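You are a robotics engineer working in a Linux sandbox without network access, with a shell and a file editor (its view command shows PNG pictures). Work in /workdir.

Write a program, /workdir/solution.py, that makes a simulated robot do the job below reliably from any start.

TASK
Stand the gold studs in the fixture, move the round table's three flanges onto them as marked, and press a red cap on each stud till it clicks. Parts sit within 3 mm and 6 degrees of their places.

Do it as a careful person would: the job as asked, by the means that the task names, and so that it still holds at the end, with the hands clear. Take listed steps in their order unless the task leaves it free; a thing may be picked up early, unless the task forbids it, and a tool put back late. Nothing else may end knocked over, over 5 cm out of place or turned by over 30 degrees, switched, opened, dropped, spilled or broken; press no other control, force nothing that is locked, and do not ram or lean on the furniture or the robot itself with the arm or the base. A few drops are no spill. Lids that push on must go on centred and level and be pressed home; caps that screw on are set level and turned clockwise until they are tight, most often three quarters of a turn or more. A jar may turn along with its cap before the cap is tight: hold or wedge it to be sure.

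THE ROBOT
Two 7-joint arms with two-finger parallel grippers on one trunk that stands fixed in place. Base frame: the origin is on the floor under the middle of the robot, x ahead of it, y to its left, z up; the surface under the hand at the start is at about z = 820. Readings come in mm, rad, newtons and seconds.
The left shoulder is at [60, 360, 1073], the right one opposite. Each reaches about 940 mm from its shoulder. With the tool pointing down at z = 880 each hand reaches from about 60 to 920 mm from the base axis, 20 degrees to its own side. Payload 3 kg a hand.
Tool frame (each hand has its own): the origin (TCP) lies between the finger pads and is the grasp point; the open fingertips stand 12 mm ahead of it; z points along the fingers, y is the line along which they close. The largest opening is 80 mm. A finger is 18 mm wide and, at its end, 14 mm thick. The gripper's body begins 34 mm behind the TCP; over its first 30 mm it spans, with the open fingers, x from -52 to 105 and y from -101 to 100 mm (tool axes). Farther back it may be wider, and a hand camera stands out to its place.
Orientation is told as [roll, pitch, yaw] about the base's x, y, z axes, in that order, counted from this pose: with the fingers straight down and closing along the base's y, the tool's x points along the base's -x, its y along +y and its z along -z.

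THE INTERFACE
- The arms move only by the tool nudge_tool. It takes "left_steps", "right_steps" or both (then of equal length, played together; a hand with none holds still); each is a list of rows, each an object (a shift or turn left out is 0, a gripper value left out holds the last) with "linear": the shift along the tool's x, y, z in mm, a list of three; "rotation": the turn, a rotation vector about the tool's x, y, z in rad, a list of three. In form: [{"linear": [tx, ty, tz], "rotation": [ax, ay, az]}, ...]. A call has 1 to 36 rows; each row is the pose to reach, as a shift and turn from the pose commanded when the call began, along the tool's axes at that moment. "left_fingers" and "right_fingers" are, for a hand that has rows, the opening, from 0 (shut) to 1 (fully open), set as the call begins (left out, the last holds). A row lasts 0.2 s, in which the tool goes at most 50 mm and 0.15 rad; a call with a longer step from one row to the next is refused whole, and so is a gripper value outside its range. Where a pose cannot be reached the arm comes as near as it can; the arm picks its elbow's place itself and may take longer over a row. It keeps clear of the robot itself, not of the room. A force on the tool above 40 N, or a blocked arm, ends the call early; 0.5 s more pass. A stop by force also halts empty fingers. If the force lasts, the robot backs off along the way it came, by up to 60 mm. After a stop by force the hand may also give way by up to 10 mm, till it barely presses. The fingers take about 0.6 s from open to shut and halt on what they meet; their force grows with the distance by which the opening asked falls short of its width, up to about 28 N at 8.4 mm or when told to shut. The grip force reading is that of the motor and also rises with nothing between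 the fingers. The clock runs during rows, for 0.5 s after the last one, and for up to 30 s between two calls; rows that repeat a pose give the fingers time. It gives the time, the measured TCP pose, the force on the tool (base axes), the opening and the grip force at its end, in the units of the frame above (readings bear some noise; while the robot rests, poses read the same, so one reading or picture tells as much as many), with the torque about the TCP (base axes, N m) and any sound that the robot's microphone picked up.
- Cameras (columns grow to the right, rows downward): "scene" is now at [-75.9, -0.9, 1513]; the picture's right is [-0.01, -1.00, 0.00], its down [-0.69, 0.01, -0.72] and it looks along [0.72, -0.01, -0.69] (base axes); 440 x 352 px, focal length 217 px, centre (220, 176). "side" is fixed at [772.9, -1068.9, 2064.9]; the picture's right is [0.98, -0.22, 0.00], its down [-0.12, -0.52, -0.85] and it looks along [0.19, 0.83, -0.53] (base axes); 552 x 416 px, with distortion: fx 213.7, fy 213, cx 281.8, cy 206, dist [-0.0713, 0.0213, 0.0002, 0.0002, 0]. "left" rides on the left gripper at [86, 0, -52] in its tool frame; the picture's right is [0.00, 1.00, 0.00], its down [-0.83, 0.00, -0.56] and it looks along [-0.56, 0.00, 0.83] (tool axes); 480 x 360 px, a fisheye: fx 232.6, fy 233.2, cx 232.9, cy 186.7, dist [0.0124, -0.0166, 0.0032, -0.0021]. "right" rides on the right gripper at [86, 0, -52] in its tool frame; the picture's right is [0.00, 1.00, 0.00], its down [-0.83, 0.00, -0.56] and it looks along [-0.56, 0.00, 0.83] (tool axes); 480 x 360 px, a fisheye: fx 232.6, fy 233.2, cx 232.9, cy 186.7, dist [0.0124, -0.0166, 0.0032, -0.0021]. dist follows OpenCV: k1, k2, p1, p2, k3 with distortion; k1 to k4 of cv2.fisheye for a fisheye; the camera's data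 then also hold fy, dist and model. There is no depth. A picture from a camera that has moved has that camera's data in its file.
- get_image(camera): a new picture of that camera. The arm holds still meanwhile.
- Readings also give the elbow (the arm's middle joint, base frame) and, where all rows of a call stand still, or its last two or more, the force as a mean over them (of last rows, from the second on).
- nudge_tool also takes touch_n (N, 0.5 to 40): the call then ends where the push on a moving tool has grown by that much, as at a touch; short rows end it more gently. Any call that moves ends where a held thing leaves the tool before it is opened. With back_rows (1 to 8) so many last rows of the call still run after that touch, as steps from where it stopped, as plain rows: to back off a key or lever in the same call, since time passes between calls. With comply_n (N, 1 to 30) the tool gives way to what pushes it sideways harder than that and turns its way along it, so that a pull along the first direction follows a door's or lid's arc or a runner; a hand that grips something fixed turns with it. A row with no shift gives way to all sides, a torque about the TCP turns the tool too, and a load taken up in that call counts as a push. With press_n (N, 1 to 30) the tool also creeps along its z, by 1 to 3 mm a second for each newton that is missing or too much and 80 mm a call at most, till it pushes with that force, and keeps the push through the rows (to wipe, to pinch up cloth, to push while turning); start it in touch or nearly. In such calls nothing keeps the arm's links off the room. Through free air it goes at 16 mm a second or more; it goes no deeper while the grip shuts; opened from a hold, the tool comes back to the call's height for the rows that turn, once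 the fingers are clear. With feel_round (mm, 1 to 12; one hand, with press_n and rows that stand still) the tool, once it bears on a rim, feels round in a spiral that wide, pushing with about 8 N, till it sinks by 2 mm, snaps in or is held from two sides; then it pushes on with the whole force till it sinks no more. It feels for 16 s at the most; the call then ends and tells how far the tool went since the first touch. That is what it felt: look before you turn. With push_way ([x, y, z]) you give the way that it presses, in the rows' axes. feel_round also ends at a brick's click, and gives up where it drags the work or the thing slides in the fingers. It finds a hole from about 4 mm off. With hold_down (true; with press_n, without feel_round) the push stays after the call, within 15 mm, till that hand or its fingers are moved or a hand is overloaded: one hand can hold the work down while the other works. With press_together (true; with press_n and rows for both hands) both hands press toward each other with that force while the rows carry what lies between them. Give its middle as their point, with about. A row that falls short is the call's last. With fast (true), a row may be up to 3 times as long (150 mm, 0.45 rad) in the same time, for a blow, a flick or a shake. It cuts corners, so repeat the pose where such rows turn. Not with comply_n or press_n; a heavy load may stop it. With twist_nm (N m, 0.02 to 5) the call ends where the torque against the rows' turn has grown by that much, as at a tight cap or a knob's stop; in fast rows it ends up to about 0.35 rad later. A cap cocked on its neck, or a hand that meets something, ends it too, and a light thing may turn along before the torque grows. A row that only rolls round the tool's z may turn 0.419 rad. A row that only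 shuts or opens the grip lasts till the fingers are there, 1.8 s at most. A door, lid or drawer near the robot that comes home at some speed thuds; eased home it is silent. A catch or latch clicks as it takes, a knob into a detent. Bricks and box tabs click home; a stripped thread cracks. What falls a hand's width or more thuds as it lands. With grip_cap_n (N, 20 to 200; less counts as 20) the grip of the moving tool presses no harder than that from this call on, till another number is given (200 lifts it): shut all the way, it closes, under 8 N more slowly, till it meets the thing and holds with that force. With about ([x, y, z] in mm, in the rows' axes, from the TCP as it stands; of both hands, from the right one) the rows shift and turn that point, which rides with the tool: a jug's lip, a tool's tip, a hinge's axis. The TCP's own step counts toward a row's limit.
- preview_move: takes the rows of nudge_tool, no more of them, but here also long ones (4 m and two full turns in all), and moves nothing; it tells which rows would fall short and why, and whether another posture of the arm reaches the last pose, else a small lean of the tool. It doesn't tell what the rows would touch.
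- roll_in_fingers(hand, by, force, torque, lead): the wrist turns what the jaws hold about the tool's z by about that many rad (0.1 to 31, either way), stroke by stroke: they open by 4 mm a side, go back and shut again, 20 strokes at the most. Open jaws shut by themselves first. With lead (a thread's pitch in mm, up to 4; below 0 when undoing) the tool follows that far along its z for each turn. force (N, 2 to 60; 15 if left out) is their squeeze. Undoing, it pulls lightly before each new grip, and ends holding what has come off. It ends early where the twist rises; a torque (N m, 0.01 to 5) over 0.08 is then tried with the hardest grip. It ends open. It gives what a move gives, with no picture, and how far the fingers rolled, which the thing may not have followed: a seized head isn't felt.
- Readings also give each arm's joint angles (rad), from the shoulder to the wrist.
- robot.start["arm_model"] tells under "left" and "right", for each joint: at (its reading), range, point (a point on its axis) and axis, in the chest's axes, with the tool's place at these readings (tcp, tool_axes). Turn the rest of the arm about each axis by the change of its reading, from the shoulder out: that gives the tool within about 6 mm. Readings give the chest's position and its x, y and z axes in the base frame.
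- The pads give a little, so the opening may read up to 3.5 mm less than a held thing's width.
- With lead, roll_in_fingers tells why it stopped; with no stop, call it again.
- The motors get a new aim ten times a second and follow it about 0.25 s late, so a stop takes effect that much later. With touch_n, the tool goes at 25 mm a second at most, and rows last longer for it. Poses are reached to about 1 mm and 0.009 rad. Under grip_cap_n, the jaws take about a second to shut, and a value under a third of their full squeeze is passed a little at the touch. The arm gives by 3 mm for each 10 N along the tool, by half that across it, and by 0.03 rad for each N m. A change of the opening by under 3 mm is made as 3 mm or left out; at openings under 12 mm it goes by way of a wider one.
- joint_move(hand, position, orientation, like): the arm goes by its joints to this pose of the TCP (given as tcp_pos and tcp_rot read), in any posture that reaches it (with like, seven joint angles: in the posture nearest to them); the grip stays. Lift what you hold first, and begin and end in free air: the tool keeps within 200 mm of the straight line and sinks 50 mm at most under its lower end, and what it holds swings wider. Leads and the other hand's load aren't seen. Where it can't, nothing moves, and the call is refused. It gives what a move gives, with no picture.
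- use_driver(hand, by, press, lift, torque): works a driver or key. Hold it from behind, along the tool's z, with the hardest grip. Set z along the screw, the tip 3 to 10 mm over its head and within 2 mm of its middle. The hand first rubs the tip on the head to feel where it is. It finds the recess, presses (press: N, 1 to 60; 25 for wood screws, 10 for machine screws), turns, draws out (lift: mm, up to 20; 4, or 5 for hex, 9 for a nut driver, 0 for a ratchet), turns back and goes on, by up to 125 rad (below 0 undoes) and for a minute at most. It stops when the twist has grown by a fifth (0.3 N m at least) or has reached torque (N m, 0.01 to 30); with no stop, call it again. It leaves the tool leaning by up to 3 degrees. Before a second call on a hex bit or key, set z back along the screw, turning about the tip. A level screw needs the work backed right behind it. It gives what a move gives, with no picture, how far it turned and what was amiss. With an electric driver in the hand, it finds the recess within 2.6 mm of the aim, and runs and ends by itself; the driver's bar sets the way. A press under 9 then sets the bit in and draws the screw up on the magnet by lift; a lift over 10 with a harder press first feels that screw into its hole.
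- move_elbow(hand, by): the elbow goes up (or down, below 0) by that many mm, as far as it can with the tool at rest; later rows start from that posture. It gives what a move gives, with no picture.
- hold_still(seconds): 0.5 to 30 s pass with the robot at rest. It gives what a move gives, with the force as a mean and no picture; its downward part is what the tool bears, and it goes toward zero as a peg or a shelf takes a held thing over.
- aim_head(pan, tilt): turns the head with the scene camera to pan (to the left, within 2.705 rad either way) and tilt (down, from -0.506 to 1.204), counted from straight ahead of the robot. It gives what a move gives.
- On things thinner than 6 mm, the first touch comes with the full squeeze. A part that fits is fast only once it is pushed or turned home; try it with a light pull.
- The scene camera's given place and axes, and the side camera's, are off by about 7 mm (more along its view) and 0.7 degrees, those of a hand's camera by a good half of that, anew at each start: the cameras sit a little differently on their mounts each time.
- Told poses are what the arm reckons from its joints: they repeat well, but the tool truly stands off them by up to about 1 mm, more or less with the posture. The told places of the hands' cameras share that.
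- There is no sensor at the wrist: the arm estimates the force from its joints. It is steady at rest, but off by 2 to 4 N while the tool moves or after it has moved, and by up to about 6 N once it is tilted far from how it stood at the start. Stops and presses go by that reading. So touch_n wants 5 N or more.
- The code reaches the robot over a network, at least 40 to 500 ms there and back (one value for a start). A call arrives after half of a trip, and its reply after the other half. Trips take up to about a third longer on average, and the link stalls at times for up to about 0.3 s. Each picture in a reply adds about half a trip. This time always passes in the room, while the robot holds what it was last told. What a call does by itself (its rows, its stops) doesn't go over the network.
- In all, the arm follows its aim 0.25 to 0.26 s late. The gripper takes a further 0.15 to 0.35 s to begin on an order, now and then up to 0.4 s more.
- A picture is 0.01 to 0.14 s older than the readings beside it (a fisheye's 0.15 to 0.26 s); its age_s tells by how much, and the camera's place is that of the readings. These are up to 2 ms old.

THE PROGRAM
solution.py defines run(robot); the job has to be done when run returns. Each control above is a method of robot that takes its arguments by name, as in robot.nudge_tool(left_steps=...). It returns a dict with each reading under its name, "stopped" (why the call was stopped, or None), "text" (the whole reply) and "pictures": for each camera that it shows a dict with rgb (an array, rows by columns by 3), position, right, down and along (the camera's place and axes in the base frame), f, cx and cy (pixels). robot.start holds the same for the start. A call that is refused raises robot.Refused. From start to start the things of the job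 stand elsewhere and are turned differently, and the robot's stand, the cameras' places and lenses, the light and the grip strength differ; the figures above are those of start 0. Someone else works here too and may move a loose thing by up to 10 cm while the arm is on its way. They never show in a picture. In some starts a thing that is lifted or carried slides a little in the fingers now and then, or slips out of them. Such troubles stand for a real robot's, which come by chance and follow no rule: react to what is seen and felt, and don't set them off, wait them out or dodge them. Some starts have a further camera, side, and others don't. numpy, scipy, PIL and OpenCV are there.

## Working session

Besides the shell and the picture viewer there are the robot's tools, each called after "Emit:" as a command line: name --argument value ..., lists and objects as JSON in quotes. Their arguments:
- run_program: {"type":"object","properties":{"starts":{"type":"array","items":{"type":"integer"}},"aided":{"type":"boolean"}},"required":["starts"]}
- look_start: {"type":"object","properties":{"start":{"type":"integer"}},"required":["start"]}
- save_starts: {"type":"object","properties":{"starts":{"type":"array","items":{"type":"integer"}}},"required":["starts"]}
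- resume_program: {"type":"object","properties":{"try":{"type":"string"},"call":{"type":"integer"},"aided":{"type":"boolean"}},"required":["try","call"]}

Start 0 reads:
time_s: 0.0
left_tcp_pos: [596.9, 304.6, 1151.8]
left_tcp_rot: [0.002, 0.0, -0.002]
left_contact_force: [0.0, 0.0, 0.0]
left_torque: [0.0, 0.0, 0.0]
left_grip_width: 80.0
left_finger_force: 0.0
left_joint angles: [0.099, -0.07, 0.003, 1.941, -0.002, 1.269, 0.103]
left_elbow: [120.0, 353.9, 1394.1]
right_tcp_pos: [526.3, -186.6, 1129.5]
right_tcp_rot: [0.0, 0.0, 0.0]
right_contact_force: [0.0, 0.0, 0.0]
right_torque: [0.0, 0.0, 0.0]
right_grip_width: 80.0
right_finger_force: 0.1
right_joint angles: [0.232, -0.19, 0.117, 2.131, 0.023, 1.201, 0.339]
right_elbow: [78.0, -346.2, 1399.0]
chest position: [-0.0, -0.0, 1073.0]
chest axes: [[1.0, -0.0002, 0.0], [0.0002, 1.0, 0.0], [0.0, 0.0, 1.0]]
head pan, tilt: [-0.01, 0.764]
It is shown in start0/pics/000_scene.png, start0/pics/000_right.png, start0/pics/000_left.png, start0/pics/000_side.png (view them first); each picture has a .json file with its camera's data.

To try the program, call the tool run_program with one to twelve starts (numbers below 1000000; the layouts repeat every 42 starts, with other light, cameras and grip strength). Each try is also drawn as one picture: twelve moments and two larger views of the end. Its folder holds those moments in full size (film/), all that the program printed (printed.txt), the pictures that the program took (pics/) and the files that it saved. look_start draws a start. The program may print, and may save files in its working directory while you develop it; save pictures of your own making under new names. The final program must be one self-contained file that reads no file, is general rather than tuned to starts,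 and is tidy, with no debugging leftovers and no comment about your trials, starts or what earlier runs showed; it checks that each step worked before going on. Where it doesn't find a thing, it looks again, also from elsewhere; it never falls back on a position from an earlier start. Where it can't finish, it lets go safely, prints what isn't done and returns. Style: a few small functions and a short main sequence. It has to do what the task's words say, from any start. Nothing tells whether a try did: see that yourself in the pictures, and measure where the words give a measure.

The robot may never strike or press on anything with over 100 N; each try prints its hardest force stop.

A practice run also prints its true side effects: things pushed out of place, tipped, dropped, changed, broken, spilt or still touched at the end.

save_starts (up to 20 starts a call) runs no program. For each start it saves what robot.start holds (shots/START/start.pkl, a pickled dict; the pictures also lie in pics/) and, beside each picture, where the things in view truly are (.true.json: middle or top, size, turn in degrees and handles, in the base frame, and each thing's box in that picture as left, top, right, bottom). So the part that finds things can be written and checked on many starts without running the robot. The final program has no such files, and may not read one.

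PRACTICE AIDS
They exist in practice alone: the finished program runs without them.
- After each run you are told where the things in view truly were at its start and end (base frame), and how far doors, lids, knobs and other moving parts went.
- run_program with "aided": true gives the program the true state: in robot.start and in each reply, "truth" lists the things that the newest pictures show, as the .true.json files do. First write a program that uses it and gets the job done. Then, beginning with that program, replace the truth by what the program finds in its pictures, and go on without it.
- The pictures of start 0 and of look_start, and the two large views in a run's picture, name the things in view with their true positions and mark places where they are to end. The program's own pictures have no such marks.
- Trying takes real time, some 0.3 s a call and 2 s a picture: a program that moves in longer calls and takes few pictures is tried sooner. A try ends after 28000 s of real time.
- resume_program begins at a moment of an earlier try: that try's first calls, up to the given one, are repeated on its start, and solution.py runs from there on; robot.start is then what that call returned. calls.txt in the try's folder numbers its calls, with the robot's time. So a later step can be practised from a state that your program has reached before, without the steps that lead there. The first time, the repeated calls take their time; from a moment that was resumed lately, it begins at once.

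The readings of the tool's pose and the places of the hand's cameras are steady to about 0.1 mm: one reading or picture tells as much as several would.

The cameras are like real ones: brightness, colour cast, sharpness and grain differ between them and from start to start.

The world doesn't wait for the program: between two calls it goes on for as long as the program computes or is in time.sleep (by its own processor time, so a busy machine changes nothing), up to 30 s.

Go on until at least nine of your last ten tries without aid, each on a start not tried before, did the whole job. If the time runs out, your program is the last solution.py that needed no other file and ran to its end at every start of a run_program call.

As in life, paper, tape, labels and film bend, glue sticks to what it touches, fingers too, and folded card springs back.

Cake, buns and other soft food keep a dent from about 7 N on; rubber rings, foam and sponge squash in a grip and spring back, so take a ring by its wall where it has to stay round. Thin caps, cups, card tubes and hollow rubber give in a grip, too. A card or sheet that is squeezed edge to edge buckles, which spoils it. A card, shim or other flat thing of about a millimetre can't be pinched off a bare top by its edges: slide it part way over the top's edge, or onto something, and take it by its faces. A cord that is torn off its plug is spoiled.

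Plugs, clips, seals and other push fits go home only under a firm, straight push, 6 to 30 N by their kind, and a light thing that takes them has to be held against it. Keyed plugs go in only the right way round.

```bash
cd /workdir; ls -laR . | head -60; cat start0/pics/*.json | head -150; nproc; python3 -V; pip list 2>/dev/null
```

```text
.:
total 16
drwxr-xr-x  4 agent agent 4096 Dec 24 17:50 .
drwxr-xr-x 22 root  root  4096 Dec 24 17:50 ..
drwxr-xr-x  2 agent agent 4096 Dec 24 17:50 pics
drwxr-xr-x  3 agent agent 4096 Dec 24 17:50 start0

./pics:
total 8
drwxr-xr-x 2 agent agent 4096 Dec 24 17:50 .
drwxr-xr-x 4 agent agent 4096 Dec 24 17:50 ..

./start0:
total 12
drwxr-xr-x 3 agent agent 4096 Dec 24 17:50 .
drwxr-xr-x 4 agent agent 4096 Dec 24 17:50 ..
drwxr-xr-x 2 agent agent 4096 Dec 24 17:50 pics

./start0/pics:
total 1264
drwxr-xr-x 2 agent agent   4096 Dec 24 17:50 .
drwxr-xr-x 3 agent agent   4096 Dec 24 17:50 ..
-rw-r--r-- 1 agent agent    270 Jan  1  1970 000_left.json
-rw-r--r-- 1 agent agent 313764 Jan  1  1970 000_left.png
-rw-r--r-- 1 agent agent    273 Jan  1  1970 000_right.json
-rw-r--r-- 1 agent agent 298747 Jan  1  1970 000_right.png
-rw-r--r-- 1 agent agent    196 Jan  1  1970 000_scene.json
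-rw-r--r-- 1 agent agent 281775 Jan  1  1970 000_scene.png
-rw-r--r-- 1 agent agent    275 Jan  1  1970 000_side.json
-rw-r--r-- 1 agent agent 371842 Jan  1  1970 000_side.png
{"position": [510.5, 305.6, 1203.5], "right": [0.0016, 1.0, 0.0018], "down": [0.8257, -0.0024, 0.5641], "along": [0.5641, 0.0006, -0.8257], "f": 232.6, "cx": 232.9, "cy": 186.7, "fy": 233.2, "dist": [0.0124, -0.0166, 0.0032, -0.0021], "model": "fisheye", "age_s": 0.227}{"position": [440.4, -186.9, 1181.0], "right": [0.0008, 1.0, -0.0007], "down": [0.8262, -0.0003, 0.5634], "along": [0.5634, -0.0009, -0.8262], "f": 232.6, "cx": 232.9, "cy": 186.7, "fy": 233.2, "dist": [0.0124, -0.0166, 0.0032, -0.0021], "model": "fisheye", "age_s": 0.244}{"position": [-75.9, -0.9, 1513.0], "right": [-0.0106, -0.9999, 0.0], "down": [-0.6927, 0.0073, -0.7212], "along": [0.7212, -0.0076, -0.6927], "f": 216.7, "cx": 220.0, "cy": 176.0, "age_s": 0.019}{"position": [772.9, -1068.9, 2064.9], "right": [0.9757, -0.219, 0.0], "down": [-0.1169, -0.5207, -0.8457], "along": [0.1852, 0.8252, -0.5337], "f": 213.7, "cx": 281.8, "cy": 206.0, "fy": 213.0, "dist": [-0.0713, 0.0213, 0.0002, 0.0002, 0], "model": "radial", "age_s": 0.048}2
Python 3.13.15
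```

View /workdir/start0/pics/000_scene.png

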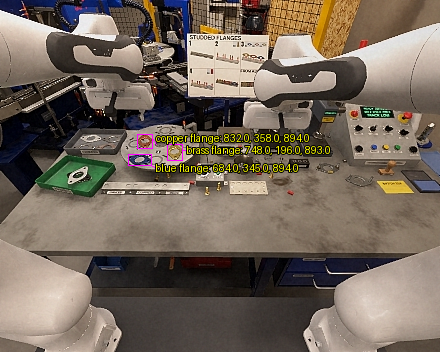

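View /workdir/start0/pics/000_right.png

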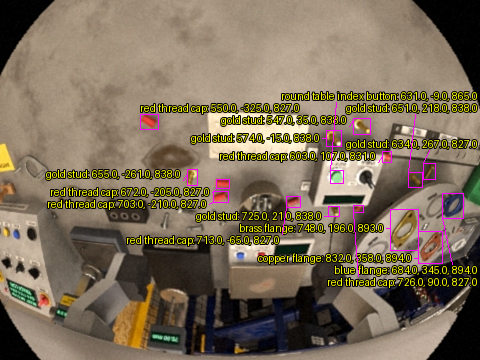

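View /workdir/start0/pics/000_left.png

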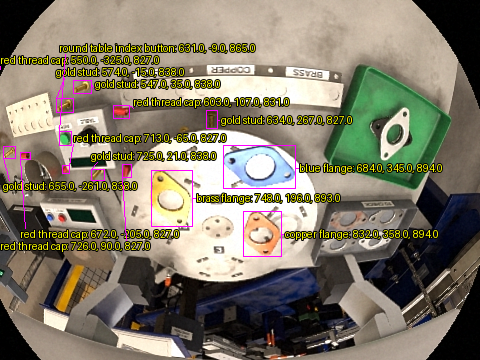

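View /workdir/start0/pics/000_side.png

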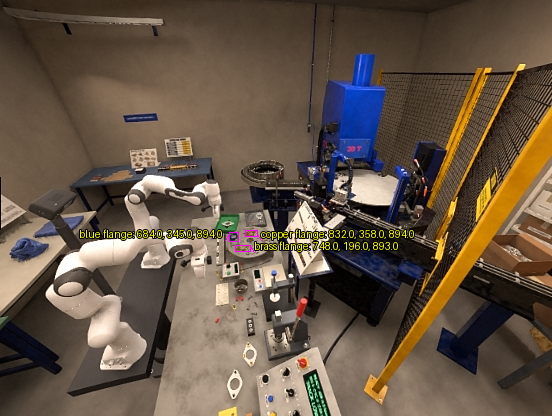

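Emit:
save_starts --starts '[0,1,2,3,4,5,6,7,8,9,10,11,12,13,14,15,16,17,18,19]'

```text
shots/0: start.pkl, pics/000_scene.true.json, pics/000_right.true.json, pics/000_left.true.json, pics/000_side.true.json
shots/1: start.pkl, pics/000_scene.true.json, pics/000_right.true.json, pics/000_left.true.json, pics/000_side.true.json
shots/2: start.pkl, pics/000_scene.true.json, pics/000_right.true.json, pics/000_left.true.json, pics/000_side.true.json
shots/3: start.pkl, pics/000_scene.true.json, pics/000_right.true.json, pics/000_left.true.json, pics/000_side.true.json
shots/4: start.pkl, pics/000_scene.true.json, pics/000_right.true.json, pics/000_left.true.json, pics/000_side.true.json
shots/5: start.pkl, pics/000_scene.true.json, pics/000_right.true.json, pics/000_left.true.json, pics/000_side.true.json
shots/6: start.pkl, pics/000_scene.true.json, pics/000_right.true.json, pics/000_left.true.json, pics/000_side.true.json
shots/7: start.pkl, pics/000_scene.true.json, pics/000_right.true.json, pics/000_left.true.json, pics/000_side.true.json
shots/8: start.pkl, pics/000_scene.true.json, pics/000_right.true.json, pics/000_left.true.json, pics/000_side.true.json
shots/9: start.pkl, pics/000_scene.true.json, pics/000_right.true.json, pics/000_left.true.json, pics/000_side.true.json
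shots/10: start.pkl, pics/000_scene.true.json, pics/000_right.true.json, pics/000_left.true.json, pics/000_side.true.json
shots/11: start.pkl, pics/000_scene.true.json, pics/000_right.true.json, pics/000_left.true.json, pics/000_side.true.json
shots/12: start.pkl, pics/000_scene.true.json, pics/000_right.true.json, pics/000_left.true.json, pics/000_side.true.json
shots/13: start.pkl, pics/000_scene.true.json, pics/000_right.true.json, pics/000_left.true.json, pics/000_side.true.json
shots/14: start.pkl, pics/000_scene.true.json, pics/000_right.true.json, pics/000_left.true.json, pics/000_side.true.json
shots/15: start.pkl, pics/000_scene.true.json, pics/000_right.true.json, pics/000_left.true.json, pics/000_side.true.json
shots/16: start.pkl, pics/000_scene.true.json, pics/000_right.true.json, pics/000_left.true.json, pics/000_side.true.json
shots/17: start.pkl, pics/000_scene.true.json, pics/000_right.true.json, pics/000_left.true.json, pics/000_side.true.json
shots/18: start.pkl, pics/000_scene.true.json, pics/000_right.true.json, pics/000_left.true.json, pics/000_side.true.json
shots/19: start.pkl, pics/000_scene.true.json, pics/000_right.true.json, pics/000_left.true.json, pics/000_side.true.json
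```

Emit:
look_start --start 1

```text
time_s: 0.0
left_tcp_pos: [642.0, 185.6, 1132.4]
left_tcp_rot: [0.0, 0.001, 0.0]
left_contact_force: [0.0, 0.0, 0.0]
left_torque: [0.0, 0.0, 0.0]
left_grip_width: 79.9
left_finger_force: 0.1
left_joint angles: [0.211, 0.148, 0.086, 1.721, -0.012, 1.274, 0.298]
left_elbow: [183.9, 326.0, 1372.9]
right_tcp_pos: [494.3, -271.9, 1177.5]
right_tcp_rot: [0.0, -0.003, 0.0]
right_contact_force: [0.0, 0.0, 0.0]
right_torque: [0.0, 0.0, 0.0]
right_grip_width: 79.9
right_finger_force: 0.0
right_joint angles: [0.096, -0.374, 0.091, 2.187, 0.033, 1.323, 0.171]
right_elbow: [21.2, -355.9, 1396.9]
chest position: [0.0, 0.1, 1073.0]
chest axes: [[1.0, -0.0002, 0.0], [0.0002, 1.0, 0.0], [0.0, 0.0, 1.0]]
head pan, tilt: [-0.007, 0.777]
pictures: runs/002_start1/pics/000_scene.png, runs/002_start1/pics/000_right.png, runs/002_start1/pics/000_left.png, runs/002_start1/pics/000_side.png
```

```bash
cd /workdir; ls -R shots/0 runs; for f in shots/0/pics/*.true.json; do echo $f; cat $f; echo; done; python3 -c "
import pickle
d=pickle.load(open('shots/0/start.pkl','rb'))
for k,v in d.items():
    if k=='pictures':
        for c,p in v.items(): print(c,{a:(b if a!='rgb' else b.shape) for a,b in p.items()})
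    else: print(k,repr(v))
"
```

```text
runs:
002_start1

runs/002_start1:
pics

runs/002_start1/pics:
000_left.json
000_left.png
000_right.json
000_right.png
000_scene.json
000_scene.png
000_side.json
000_side.png

shots/0:
pics
start.pkl

shots/0/pics:
000_left.json
000_left.png
000_left.true.json
000_right.json
000_right.png
000_right.true.json
000_scene.json
000_scene.png
000_scene.true.json
000_side.json
000_side.png
000_side.true.json
shots/0/pics/000_left.true.json
{"time_s": 0.0, "things": [{"name": "gold stud", "centre": [634.0, 267.0, 827.0], "size": [18.0, 18.0, 37.0], "yaw": 91.0, "tilt": 97, "foot_top_z": [812.0, 842.0], "box": [206, 110, 217, 128]}, {"name": "gold stud", "centre": [651.0, 218.0, 838.0], "size": [18.0, 18.0, 37.0], "yaw": -99.0, "tilt": 0, "foot_top_z": [820.0, 857.0]}, {"name": "gold stud", "centre": [547.0, 35.0, 838.0], "size": [18.0, 18.0, 37.0], "yaw": -56.0, "tilt": 0, "foot_top_z": [820.0, 857.0], "box": [73, 80, 91, 93]}, {"name": "gold stud", "centre": [574.0, -15.0, 838.0], "size": [18.0, 18.0, 37.0], "yaw": 151.0, "tilt": 0, "foot_top_z": [820.0, 857.0], "box": [56, 98, 73, 112]}, {"name": "gold stud", "centre": [655.0, -261.0, 838.0], "size": [18.0, 18.0, 37.0], "yaw": -24.0, "tilt": 0, "foot_top_z": [820.0, 857.0], "box": [3, 146, 15, 158]}, {"name": "gold stud", "centre": [725.0, 21.0, 838.0], "size": [18.0, 18.0, 37.0], "yaw": 55.0, "tilt": 0, "foot_top_z": [820.0, 857.0], "box": [91, 169, 104, 180]}, {"name": "brass flange", "centre": [748.0, 196.0, 893.0], "size": [118.0, 71.0, 6.0], "yaw": 13.0, "tilt": 3, "foot_top_z": [887.0, 899.0], "box": [151, 170, 192, 226]}, {"name": "copper flange", "centre": [832.0, 358.0, 894.0], "size": [118.0, 71.0, 6.0], "yaw": 16.0, "tilt": 4, "foot_top_z": [886.0, 901.0], "box": [243, 211,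 281, 256]}, {"name": "blue flange", "centre": [684.0, 345.0, 894.0], "size": [118.0, 71.0, 6.0], "yaw": 73.0, "tilt": 3, "foot_top_z": [888.0, 900.0], "box": [223, 145, 295, 188]}, {"name": "red thread cap", "centre": [672.0, -205.0, 827.0], "size": [14.0, 14.0, 24.0], "yaw": 176.0, "tilt": 90, "foot_top_z": [818.0, 835.0], "box": [20, 152, 30, 159]}, {"name": "red thread cap", "centre": [603.0, 107.0, 831.0], "size": [14.0, 14.0, 24.0], "yaw": -93.0, "tilt": 93, "foot_top_z": [823.0, 838.0], "box": [113, 105, 129, 118]}, {"name": "red thread cap", "centre": [713.0, -65.0, 827.0], "size": [14.0, 14.0, 24.0], "yaw": 29.0, "tilt": 90, "foot_top_z": [818.0, 835.0], "box": [62, 165, 69, 173]}, {"name": "red thread cap", "centre": [703.0, -210.0, 827.0], "size": [14.0, 14.0, 24.0], "yaw": -155.0, "tilt": 90, "foot_top_z": [818.0, 835.0]}, {"name": "red thread cap", "centre": [726.0, 90.0, 827.0], "size": [14.0, 14.0, 24.0], "yaw": 67.0, "tilt": 90, "foot_top_z": [818.0, 835.0], "box": [122, 164, 131, 177]}, {"name": "red thread cap", "centre": [550.0, -325.0, 827.0], "size": [14.0, 14.0, 24.0], "yaw": 144.0, "tilt": 90, "foot_top_z": [819.0, 835.0], "box": [-16, 111, -6, 125]}, {"name": "round table index button", "centre": [631.0, -9.0, 865.0], "moves": "slides", "axis": [0.0, 0.0, -1.0], "now": -0.0, "shut_open": [0.0, 4.0], "box": [59, 131, 71, 145]}]}
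shots/0/pics/000_right.true.json
{"time_s": 0.0, "things": [{"name": "gold stud", "centre": [634.0, 267.0, 827.0], "size": [18.0, 18.0, 37.0], "yaw": 91.0, "tilt": 97, "foot_top_z": [812.0, 842.0], "box": [423, 163, 435, 179]}, {"name": "gold stud", "centre": [651.0, 218.0, 838.0], "size": [18.0, 18.0, 37.0], "yaw": -99.0, "tilt": 0, "foot_top_z": [820.0, 857.0], "box": [408, 172, 422, 187]}, {"name": "gold stud", "centre": [547.0, 35.0, 838.0], "size": [18.0, 18.0, 37.0], "yaw": -56.0, "tilt": 0, "foot_top_z": [820.0, 857.0], "box": [353, 118, 370, 134]}, {"name": "gold stud", "centre": [574.0, -15.0, 838.0], "size": [18.0, 18.0, 37.0], "yaw": 151.0, "tilt": 0, "foot_top_z": [820.0, 857.0], "box": [326, 130, 341, 146]}, {"name": "gold stud", "centre": [655.0, -261.0, 838.0], "size": [18.0, 18.0, 37.0], "yaw": -24.0, "tilt": 0, "foot_top_z": [820.0, 857.0], "box": [187, 169, 197, 185]}, {"name": "gold stud", "centre": [725.0, 21.0, 838.0], "size": [18.0, 18.0, 37.0], "yaw": 55.0, "tilt": 0, "foot_top_z": [820.0, 857.0], "box": [328, 206, 339, 216]}, {"name": "brass flange", "centre": [748.0, 196.0, 893.0], "size": [118.0, 71.0, 6.0], "yaw": 13.0, "tilt": 3, "foot_top_z": [887.0, 899.0], "box": [390, 209, 418, 250]}, {"name": "copper flange", "centre": [832.0, 358.0, 894.0], "size": [118.0, 71.0, 6.0], "yaw": 16.0, "tilt": 4, "foot_top_z": [886.0, 901.0], "box": [418, 231, 442, 263]}, {"name": "blue flange", "centre": [684.0, 345.0, 894.0], "size": [118.0, 71.0, 6.0], "yaw": 73.0, "tilt": 3, "foot_top_z": [888.0, 900.0], "box": [442, 193, 463, 218]}, {"name": "red thread cap", "centre": [672.0, -205.0, 827.0], "size": [14.0, 14.0, 24.0], "yaw": 176.0, "tilt": 90, "foot_top_z": [818.0, 835.0], "box": [216, 179, 229, 188]}, {"name": "red thread cap", "centre": [603.0, 107.0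, 831.0], "size": [14.0, 14.0, 24.0], "yaw": -93.0, "tilt": 93, "foot_top_z": [823.0, 838.0], "box": [382, 151, 391, 162]}, {"name": "red thread cap", "centre": [713.0, -65.0, 827.0], "size": [14.0, 14.0, 24.0], "yaw": 29.0, "tilt": 90, "foot_top_z": [818.0, 835.0], "box": [286, 196, 300, 207]}, {"name": "red thread cap", "centre": [703.0, -210.0, 827.0], "size": [14.0, 14.0, 24.0], "yaw": -155.0, "tilt": 90, "foot_top_z": [818.0, 835.0], "box": [213, 191, 228, 202]}, {"name": "red thread cap", "centre": [726.0, 90.0, 827.0], "size": [14.0, 14.0, 24.0], "yaw": 67.0, "tilt": 90, "foot_top_z": [818.0, 835.0], "box": [353, 205, 363, 212]}, {"name": "red thread cap", "centre": [550.0, -325.0, 827.0], "size": [14.0, 14.0, 24.0], "yaw": 144.0, "tilt": 90, "foot_top_z": [819.0, 835.0], "box": [140, 114, 158, 129]}, {"name": "round table index button", "centre": [631.0, -9.0, 865.0], "moves": "slides", "axis": [0.0, 0.0, -1.0], "now": -0.0, "shut_open": [0.0, 4.0], "box": [330, 170, 343, 183]}]}
shots/0/pics/000_scene.true.json
{"time_s": 0.0, "things": [{"name": "gold stud", "centre": [634.0, 267.0, 827.0], "size": [18.0, 18.0, 37.0], "yaw": 91.0, "tilt": 97, "foot_top_z": [812.0, 842.0]}, {"name": "gold stud", "centre": [651.0, 218.0, 838.0], "size": [18.0, 18.0, 37.0], "yaw": -99.0, "tilt": 0, "foot_top_z": [820.0, 857.0]}, {"name": "gold stud", "centre": [547.0, 35.0, 838.0], "size": [18.0, 18.0, 37.0], "yaw": -56.0, "tilt": 0, "foot_top_z": [820.0, 857.0]}, {"name": "gold stud", "centre": [574.0, -15.0, 838.0], "size": [18.0, 18.0, 37.0], "yaw": 151.0, "tilt": 0, "foot_top_z": [820.0, 857.0]}, {"name": "gold stud", "centre": [655.0, -261.0, 838.0], "size": [18.0, 18.0, 37.0], "yaw": -24.0, "tilt": 0, "foot_top_z": [820.0, 857.0]}, {"name": "gold stud", "centre": [725.0, 21.0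, 838.0], "size": [18.0, 18.0, 37.0], "yaw": 55.0, "tilt": 0, "foot_top_z": [820.0, 857.0]}, {"name": "brass flange", "centre": [748.0, 196.0, 893.0], "size": [118.0, 71.0, 6.0], "yaw": 13.0, "tilt": 3, "foot_top_z": [887.0, 899.0], "box": [167, 144, 182, 160]}, {"name": "copper flange", "centre": [832.0, 358.0, 894.0], "size": [118.0, 71.0, 6.0], "yaw": 16.0, "tilt": 4, "foot_top_z": [886.0, 901.0], "box": [137, 134, 152, 148]}, {"name": "blue flange", "centre": [684.0, 345.0, 894.0], "size": [118.0, 71.0, 6.0], "yaw": 73.0, "tilt": 3, "foot_top_z": [888.0, 900.0], "box": [128, 154, 151, 165]}, {"name": "red thread cap", "centre": [672.0, -205.0, 827.0], "size": [14.0, 14.0, 24.0], "yaw": 176.0, "tilt": 90, "foot_top_z": [818.0, 835.0]}, {"name": "red thread cap", "centre": [603.0, 107.0, 831.0], "size": [14.0, 14.0, 24.0], "yaw": -93.0, "tilt": 93, "foot_top_z": [823.0, 838.0]}, {"name": "red thread cap", "centre": [713.0, -65.0, 827.0], "size": [14.0, 14.0, 24.0], "yaw": 29.0, "tilt": 90, "foot_top_z": [818.0, 835.0]}, {"name": "red thread cap", "centre": [703.0, -210.0, 827.0], "size": [14.0, 14.0, 24.0], "yaw": -155.0, "tilt": 90, "foot_top_z": [818.0, 835.0]}, {"name": "red thread cap", "centre": [726.0, 90.0, 827.0], "size": [14.0, 14.0, 24.0], "yaw": 67.0, "tilt": 90, "foot_top_z": [818.0, 835.0]}, {"name": "red thread cap", "centre": [550.0, -325.0, 827.0], "size": [14.0, 14.0, 24.0], "yaw": 144.0, "tilt": 90, "foot_top_z": [819.0, 835.0]}, {"name": "round table index button", "centre": [631.0, -9.0, 865.0], "moves": "slides", "axis": [0.0, 0.0, -1.0], "now": -0.0, "shut_open": [0.0, 4.0]}]}
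shots/0/pics/000_side.true.json
{"time_s": 0.0, "things": [{"name": "gold stud", "centre": [634.0, 267.0, 827.0], "size": [18.0, 18.0, 37.0], "yaw": 91.0, "tilt": 97, "foot_top_z": [812.0, 842.0]}, {"name": "gold stud", "centre": [651.0, 218.0, 838.0], "size": [18.0, 18.0, 37.0], "yaw": -99.0, "tilt": 0, "foot_top_z": [820.0, 857.0]}, {"name": "gold stud", "centre": [547.0, 35.0, 838.0], "size": [18.0, 18.0, 37.0], "yaw": -56.0, "tilt": 0, "foot_top_z": [820.0, 857.0]}, {"name": "gold stud", "centre": [574.0, -15.0, 838.0], "size": [18.0, 18.0, 37.0], "yaw": 151.0, "tilt": 0, "foot_top_z": [820.0, 857.0]}, {"name": "gold stud", "centre": [655.0, -261.0, 838.0], "size": [18.0, 18.0, 37.0], "yaw": -24.0, "tilt": 0, "foot_top_z": [820.0, 857.0]}, {"name": "gold stud", "centre": [725.0, 21.0, 838.0], "size": [18.0, 18.0, 37.0], "yaw": 55.0, "tilt": 0, "foot_top_z": [820.0, 857.0]}, {"name": "brass flange", "centre": [748.0, 196.0, 893.0], "size": [118.0, 71.0, 6.0], "yaw": 13.0, "tilt": 3, "foot_top_z": [887.0, 899.0], "box": [235, 245, 250, 251]}, {"name": "copper flange", "centre": [832.0, 358.0, 894.0], "size": [118.0, 71.0, 6.0], "yaw": 16.0, "tilt": 4, "foot_top_z": [886.0, 901.0], "box": [245, 230, 257, 236]}, {"name": "blue flange", "centre": [684.0, 345.0, 894.0], "size": [118.0, 71.0, 6.0], "yaw": 73.0, "tilt": 3, "foot_top_z": [888.0, 900.0], "box": [229, 232, 238, 241]}, {"name": "red thread cap", "centre": [672.0, -205.0, 827.0], "size": [14.0, 14.0, 24.0], "yaw": 176.0, "tilt": 90, "foot_top_z": [818.0, 835.0]}, {"name": "red thread cap", "centre": [603.0, 107.0, 831.0], "size": [14.0, 14.0, 24.0], "yaw": -93.0, "tilt": 93, "foot_top_z": [823.0, 838.0]}, {"name": "red thread cap", "centre": [713.0, -65.0, 827.0], "size": [14.0, 14.0, 24.0], "yaw": 29.0, "tilt":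 90, "foot_top_z": [818.0, 835.0]}, {"name": "red thread cap", "centre": [703.0, -210.0, 827.0], "size": [14.0, 14.0, 24.0], "yaw": -155.0, "tilt": 90, "foot_top_z": [818.0, 835.0]}, {"name": "red thread cap", "centre": [726.0, 90.0, 827.0], "size": [14.0, 14.0, 24.0], "yaw": 67.0, "tilt": 90, "foot_top_z": [818.0, 835.0]}, {"name": "red thread cap", "centre": [550.0, -325.0, 827.0], "size": [14.0, 14.0, 24.0], "yaw": 144.0, "tilt": 90, "foot_top_z": [819.0, 835.0]}, {"name": "round table index button", "centre": [631.0, -9.0, 865.0], "moves": "slides", "axis": [0.0, 0.0, -1.0], "now": -0.0, "shut_open": [0.0, 4.0]}]}
stopped None
text 'time_s: 0.0\nleft_tcp_pos: [596.9, 304.6, 1151.8]\nleft_tcp_rot: [0.002, 0.0, -0.002]\nleft_contact_force: [0.0, 0.0, 0.0]\nleft_torque: [0.0, 0.0, 0.0]\nleft_grip_width: 80.0\nleft_finger_force: 0.0\nleft_joint angles: [0.099, -0.07, 0.003, 1.941, -0.002, 1.269, 0.103]\nleft_elbow: [120.0, 353.9, 1394.1]\nright_tcp_pos: [526.3, -186.6, 1129.5]\nright_tcp_rot: [0.0, 0.0, 0.0]\nright_contact_force: [0.0, 0.0, 0.0]\nright_torque: [0.0, 0.0, 0.0]\nright_grip_width: 80.0\nright_finger_force: 0.1\nright_joint angles: [0.232, -0.19, 0.117, 2.131, 0.023, 1.201, 0.339]\nright_elbow: [78.0, -346.2, 1399.0]\nchest position: [-0.0, -0.0, 1073.0]\nchest axes: [[1.0, -0.0002, 0.0], [0.0002, 1.0, 0.0], [0.0, 0.0, 1.0]]\nhead pan, tilt: [-0.01, 0.764]'
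time_s 0.0
left_tcp_pos [596.9, 304.6, 1151.8]
left_tcp_rot [0.002, 0.0, -0.002]
left_contact_force [0.0, 0.0, 0.0]
left_torque [0.0, 0.0, 0.0]
left_grip_width 80.0
left_finger_force 0.0
left_joint angles [0.099, -0.07, 0.003, 1.941, -0.002, 1.269, 0.103]
left_elbow [120.0, 353.9, 1394.1]
right_tcp_pos [526.3, -186.6, 1129.5]
right_tcp_rot [0.0, 0.0, 0.0]
right_contact_force [0.0, 0.0, 0.0]
right_torque [0.0, 0.0, 0.0]
right_grip_width 80.0
right_finger_force 0.1
right_joint angles [0.232, -0.19, 0.117, 2.131, 0.023, 1.201, 0.339]
right_elbow [78.0, -346.2, 1399.0]
chest position [-0.0, -0.0, 1073.0]
chest axes [[1.0, -0.0002, 0.0], [0.0002, 1.0, 0.0], [0.0, 0.0, 1.0]]
head pan, tilt [-0.01, 0.764]
scene {'position': array([-7.590e+01, -9.000e-01,  1.513e+03]), 'right': array([-0.0106, -0.9999,  0.    ]), 'down': array([-0.6927,  0.0073, -0.7212]), 'along': array([ 0.7212, -0.0076, -0.6927]), 'f': 216.7, 'cx': 220.0, 'cy': 176.0, 'age_s': 0.019, 'rgb': (352, 440, 3)}
right {'position': array([ 440.4, -186.9, 1181. ]), 'right': array([ 8.e-04,  1.e+00, -7.e-04]), 'down': array([ 8.262e-01, -3.000e-04,  5.634e-01]), 'along': array([ 0.5634, -0.0009, -0.8262]), 'f': 232.6, 'cx': 232.9, 'cy': 186.7, 'fy': 233.2, 'dist': array([ 0.0124, -0.0166,  0.0032, -0.0021]), 'model': 'fisheye', 'age_s': 0.244, 'rgb': (360, 480, 3)}
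left {'position': array([ 510.5,  305.6, 1203.5]), 'right': array([0.0016, 1.    , 0.0018]), 'down': array([ 0.8257, -0.0024,  0.5641]), 'along': array([ 5.641e-01,  6.000e-04, -8.257e-01]), 'f': 232.6, 'cx': 232.9, 'cy': 186.7, 'fy': 233.2, 'dist': array([ 0.0124, -0.0166,  0.0032, -0.0021]), 'model': 'fisheye', 'age_s': 0.227, 'rgb': (360, 480, 3)}
side {'position': array([  772.9, -1068.9,  2064.9]), 'right': array([ 0.9757, -0.219 ,  0.    ]), 'down': array([-0.1169, -0.5207, -0.8457]), 'along': array([ 0.1852,  0.8252, -0.5337]), 'f': 213.7, 'cx': 281.8, 'cy': 206.0, 'fy': 213.0, 'dist': array([-0.0713,  0.0213,  0.0002,  0.0002,  0.    ]), 'model': 'radial', 'age_s': 0.048, 'rgb': (416, 552, 3)}
arm_model {'left': {'at': [0.09896, -0.06912, 0.00419, 1.9415, -0.00175, 1.26903, 0.10228], 'range': [[-2.86234, 2.86234], [-1.72788, 1.72788], [-2.86234, 2.86234], [0.10472, 3.03687], [-2.86234, 2.86234], [-0.57596, 3.12414], [-3.64774, 2.07694]], 'point': [[60.0, 360.0, 0.0], [60.0, 360.0, 0.0], [38.3, 362.2, 315.2], [120.1, 353.7, 320.9], [509.2, 313.4, 285.7], [509.2, 313.4, 285.7], [596.8, 304.5, 178.7]], 'axis': [[0.0, 0.0, -1.0], [0.0988, 0.9951, 0.0], [0.0688, -0.0068, -0.9976], [0.103, 0.9947, 0.0003], [-0.9498, 0.0983, 0.2969], [0.1035, 0.9946, 0.002], [-0.0006, -0.0019, 1.0]], 'slides': [False, False, False, False, False, False, False], 'tcp': [596.9, 304.7, 78.7], 'tool_axes': [[-1.0, 0.0014, -0.0006], [0.0014, 1.0, 0.0019], [0.0006, 0.0019, -1.0]]}, 'right': {'at': [0.23126, -0.18972, 0.11676, 2.13035, 0.02339, 1.20009, 0.33772], 'range': [[-2.86234, 2.86234], [-1.72788, 1.72788], [-2.86234, 2.86234], [0.10472, 3.03687], [-2.86234, 2.86234], [-0.57596, 3.12414], [-3.64774, 2.07694]], 'point': [[60.0, -360.0, 0.0], [60.0, -360.0, 0.0], [2.0, -373.7, 310.3], [78.1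, -345.9, 325.8], [443.4, -215.6, 263.4], [443.4, -215.6, 263.4], [526.4, -186.5, 156.4]], 'axis': [[0.0, 0.0, 1.0], [-0.2293, 0.9734, 0.0], [-0.1835, -0.0432, 0.9821], [-0.3391, 0.9405, -0.022], [0.8794, 0.3086, -0.3626], [-0.3312, 0.9436, -0.0002], [-0.0001, -0.0003, -1.0]], 'slides': [False, False, False, False, False, False, False], 'tcp': [526.4, -186.5, 56.4], 'tool_axes': [[-1.0, 0.0002, 0.0001], [0.0002, 1.0, -0.0003], [-0.0001, -0.0003, -1.0]]}}
```

View /workdir/runs/002_start1/pics/000_left.png

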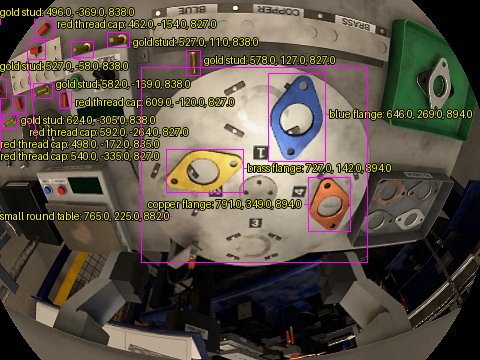

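```bash
cd /workdir; mkdir -p v; cat > up.py <<'EOF'
import sys,cv2
f=sys.argv[1]; s=float(sys.argv[2]); im=cv2.imread(f)
if len(sys.argv)>4:
    x0,y0,x1,y1=map(int,sys.argv[4:8]); im=im[y0:y1,x0:x1]
cv2.imwrite(sys.argv[3],cv2.resize(im,None,fx=s,fy=s,interpolation=cv2.INTER_CUBIC))
EOF
python3 up.py shots/0/pics/000_scene.png 8 v/a.png 170 20 290 110; python3 up.py shots/0/pics/000_left.png 2.5 v/b.png;python3 up.py shots/0/pics/000_right.png 2.5 v/c.png; python3 -c "
import cv2,scipy,numpy;print(cv2.__version__,scipy.__version__,numpy.__version__)"; python3 -c "import torch" ; python3 -c "import sklearn"; python3 -c "import matplotlib"; which gcc g++ cc; free -g
```

```text
4.12.0 1.16.1 2.3.5
               total        used        free      shared  buff/cache   available
Mem:               3           0           3           0           0           3
Swap:              0           0           0Traceback (most recent call last):
  File "<string>", line 1, in <module>
    import torch
ModuleNotFoundError: No module named 'torch'
Traceback (most recent call last):
  File "<string>", line 1, in <module>
    import sklearn
ModuleNotFoundError: No module named 'sklearn'
Traceback (most recent call last):
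  File "<string>", line 1, in <module>
    import matplotlib
ModuleNotFoundError: No module named 'matplotlib'
which: no gcc in (/usr/local/sbin:/usr/local/bin:/usr/sbin:/usr/bin:/sbin:/bin)
which: no g++ in (/usr/local/sbin:/usr/local/bin:/usr/sbin:/usr/bin:/sbin:/bin)
which: no cc in (/usr/local/sbin:/usr/local/bin:/usr/sbin:/usr/bin:/sbin:/bin)
```

View /workdir/v/a.png

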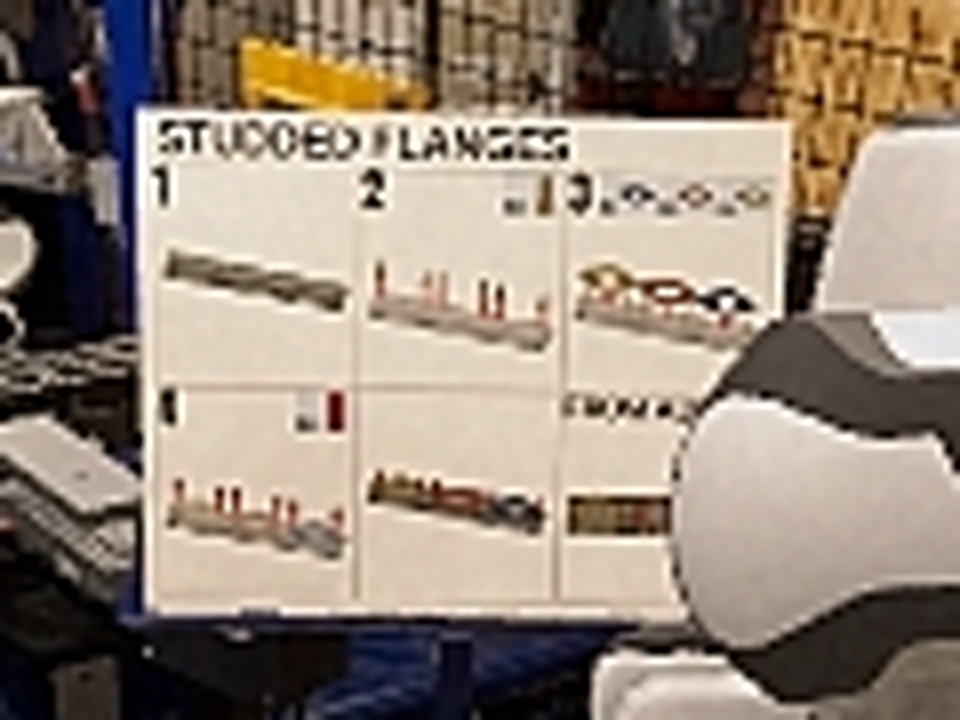

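View /workdir/v/b.png

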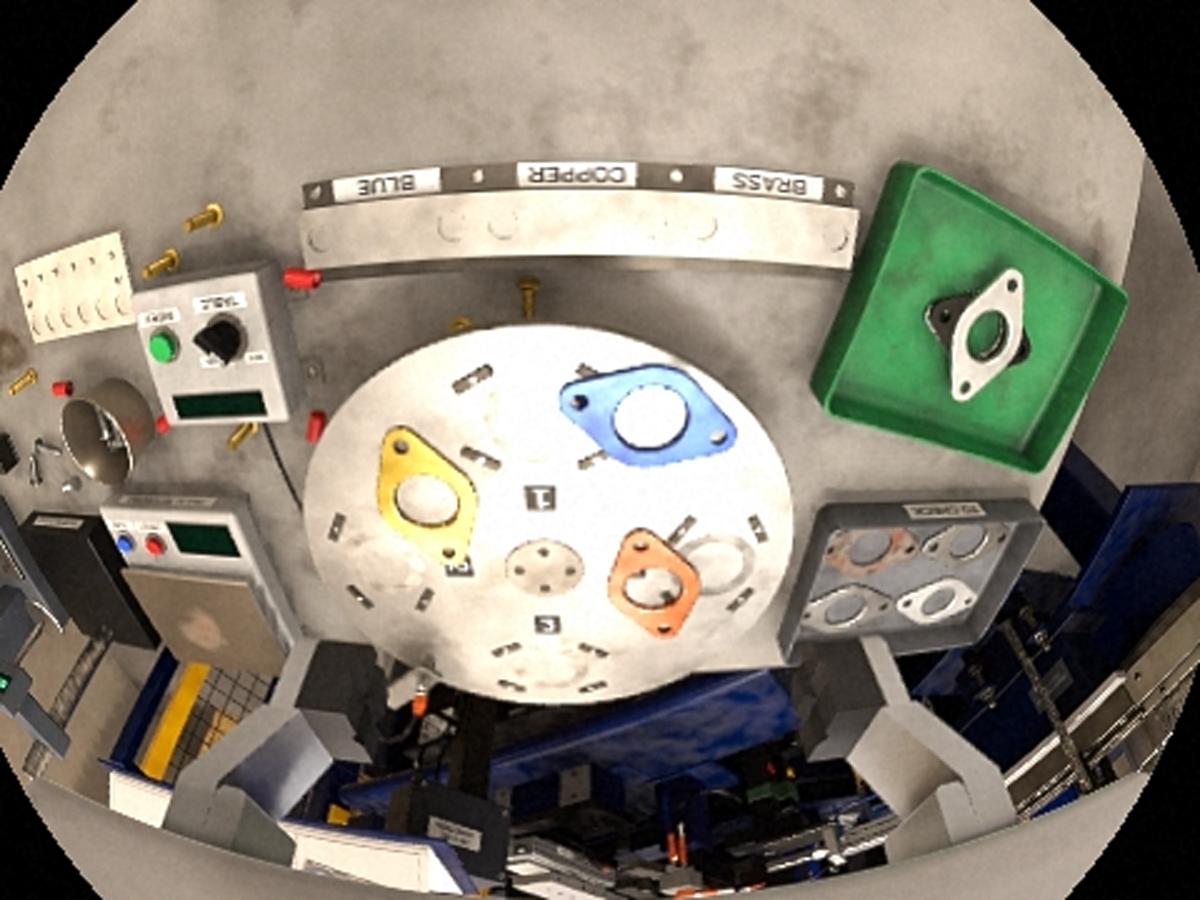

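View /workdir/v/c.png

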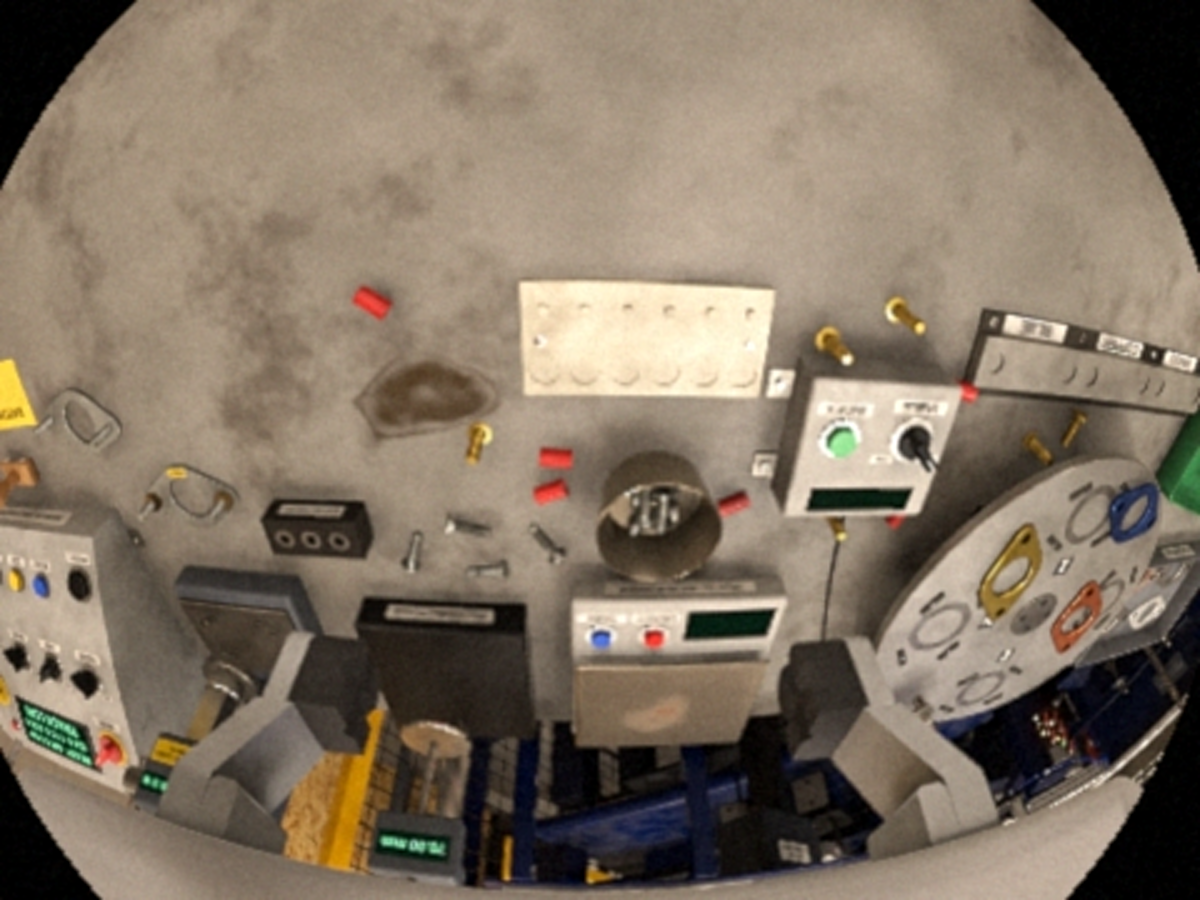

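Emit:
save_starts --starts '[20,21,22,23,24,25,26,27,28,29,30,31,32,33,34,35,36,37,38,39]'

```text
shots/20: start.pkl, pics/000_scene.true.json, pics/000_right.true.json, pics/000_left.true.json, pics/000_side.true.json
shots/21: start.pkl, pics/000_scene.true.json, pics/000_right.true.json, pics/000_left.true.json, pics/000_side.true.json
shots/22: start.pkl, pics/000_scene.true.json, pics/000_right.true.json, pics/000_left.true.json
shots/23: start.pkl, pics/000_scene.true.json, pics/000_right.true.json, pics/000_left.true.json, pics/000_side.true.json
shots/24: start.pkl, pics/000_scene.true.json, pics/000_right.true.json, pics/000_left.true.json, pics/000_side.true.json
shots/25: start.pkl, pics/000_scene.true.json, pics/000_right.true.json, pics/000_left.true.json, pics/000_side.true.json
shots/26: start.pkl, pics/000_scene.true.json, pics/000_right.true.json, pics/000_left.true.json, pics/000_side.true.json
shots/27: start.pkl, pics/000_scene.true.json, pics/000_right.true.json, pics/000_left.true.json, pics/000_side.true.json
shots/28: start.pkl, pics/000_scene.true.json, pics/000_right.true.json, pics/000_left.true.json, pics/000_side.true.json
shots/29: start.pkl, pics/000_scene.true.json, pics/000_right.true.json, pics/000_left.true.json, pics/000_side.true.json
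shots/30: start.pkl, pics/000_scene.true.json, pics/000_right.true.json, pics/000_left.true.json, pics/000_side.true.json
shots/31: start.pkl, pics/000_scene.true.json, pics/000_right.true.json, pics/000_left.true.json, pics/000_side.true.json
shots/32: start.pkl, pics/000_scene.true.json, pics/000_right.true.json, pics/000_left.true.json, pics/000_side.true.json
shots/33: start.pkl, pics/000_scene.true.json, pics/000_right.true.json, pics/000_left.true.json, pics/000_side.true.json
shots/34: start.pkl, pics/000_scene.true.json, pics/000_right.true.json, pics/000_left.true.json, pics/000_side.true.json
shots/35: start.pkl, pics/000_scene.true.json, pics/000_right.true.json, pics/000_left.true.json, pics/000_side.true.json
shots/36: start.pkl, pics/000_scene.true.json, pics/000_right.true.json, pics/000_left.true.json, pics/000_side.true.json
shots/37: start.pkl, pics/000_scene.true.json, pics/000_right.true.json, pics/000_left.true.json, pics/000_side.true.json
shots/38: start.pkl, pics/000_scene.true.json, pics/000_right.true.json, pics/000_left.true.json, pics/000_side.true.json
shots/39: start.pkl, pics/000_scene.true.json, pics/000_right.true.json, pics/000_left.true.json, pics/000_side.true.json
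```

Emit:
save_starts --starts '[40,41,42,43,44,45]'

```text
shots/40: start.pkl, pics/000_scene.true.json, pics/000_right.true.json, pics/000_left.true.json, pics/000_side.true.json
shots/41: start.pkl, pics/000_scene.true.json, pics/000_right.true.json, pics/000_left.true.json, pics/000_side.true.json
shots/42: start.pkl, pics/000_scene.true.json, pics/000_right.true.json, pics/000_left.true.json, pics/000_side.true.json
shots/43: start.pkl, pics/000_scene.true.json, pics/000_right.true.json, pics/000_left.true.json, pics/000_side.true.json
shots/44: start.pkl, pics/000_scene.true.json, pics/000_right.true.json, pics/000_left.true.json, pics/000_side.true.json
shots/45: start.pkl, pics/000_scene.true.json, pics/000_right.true.json, pics/000_left.true.json, pics/000_side.true.json
```

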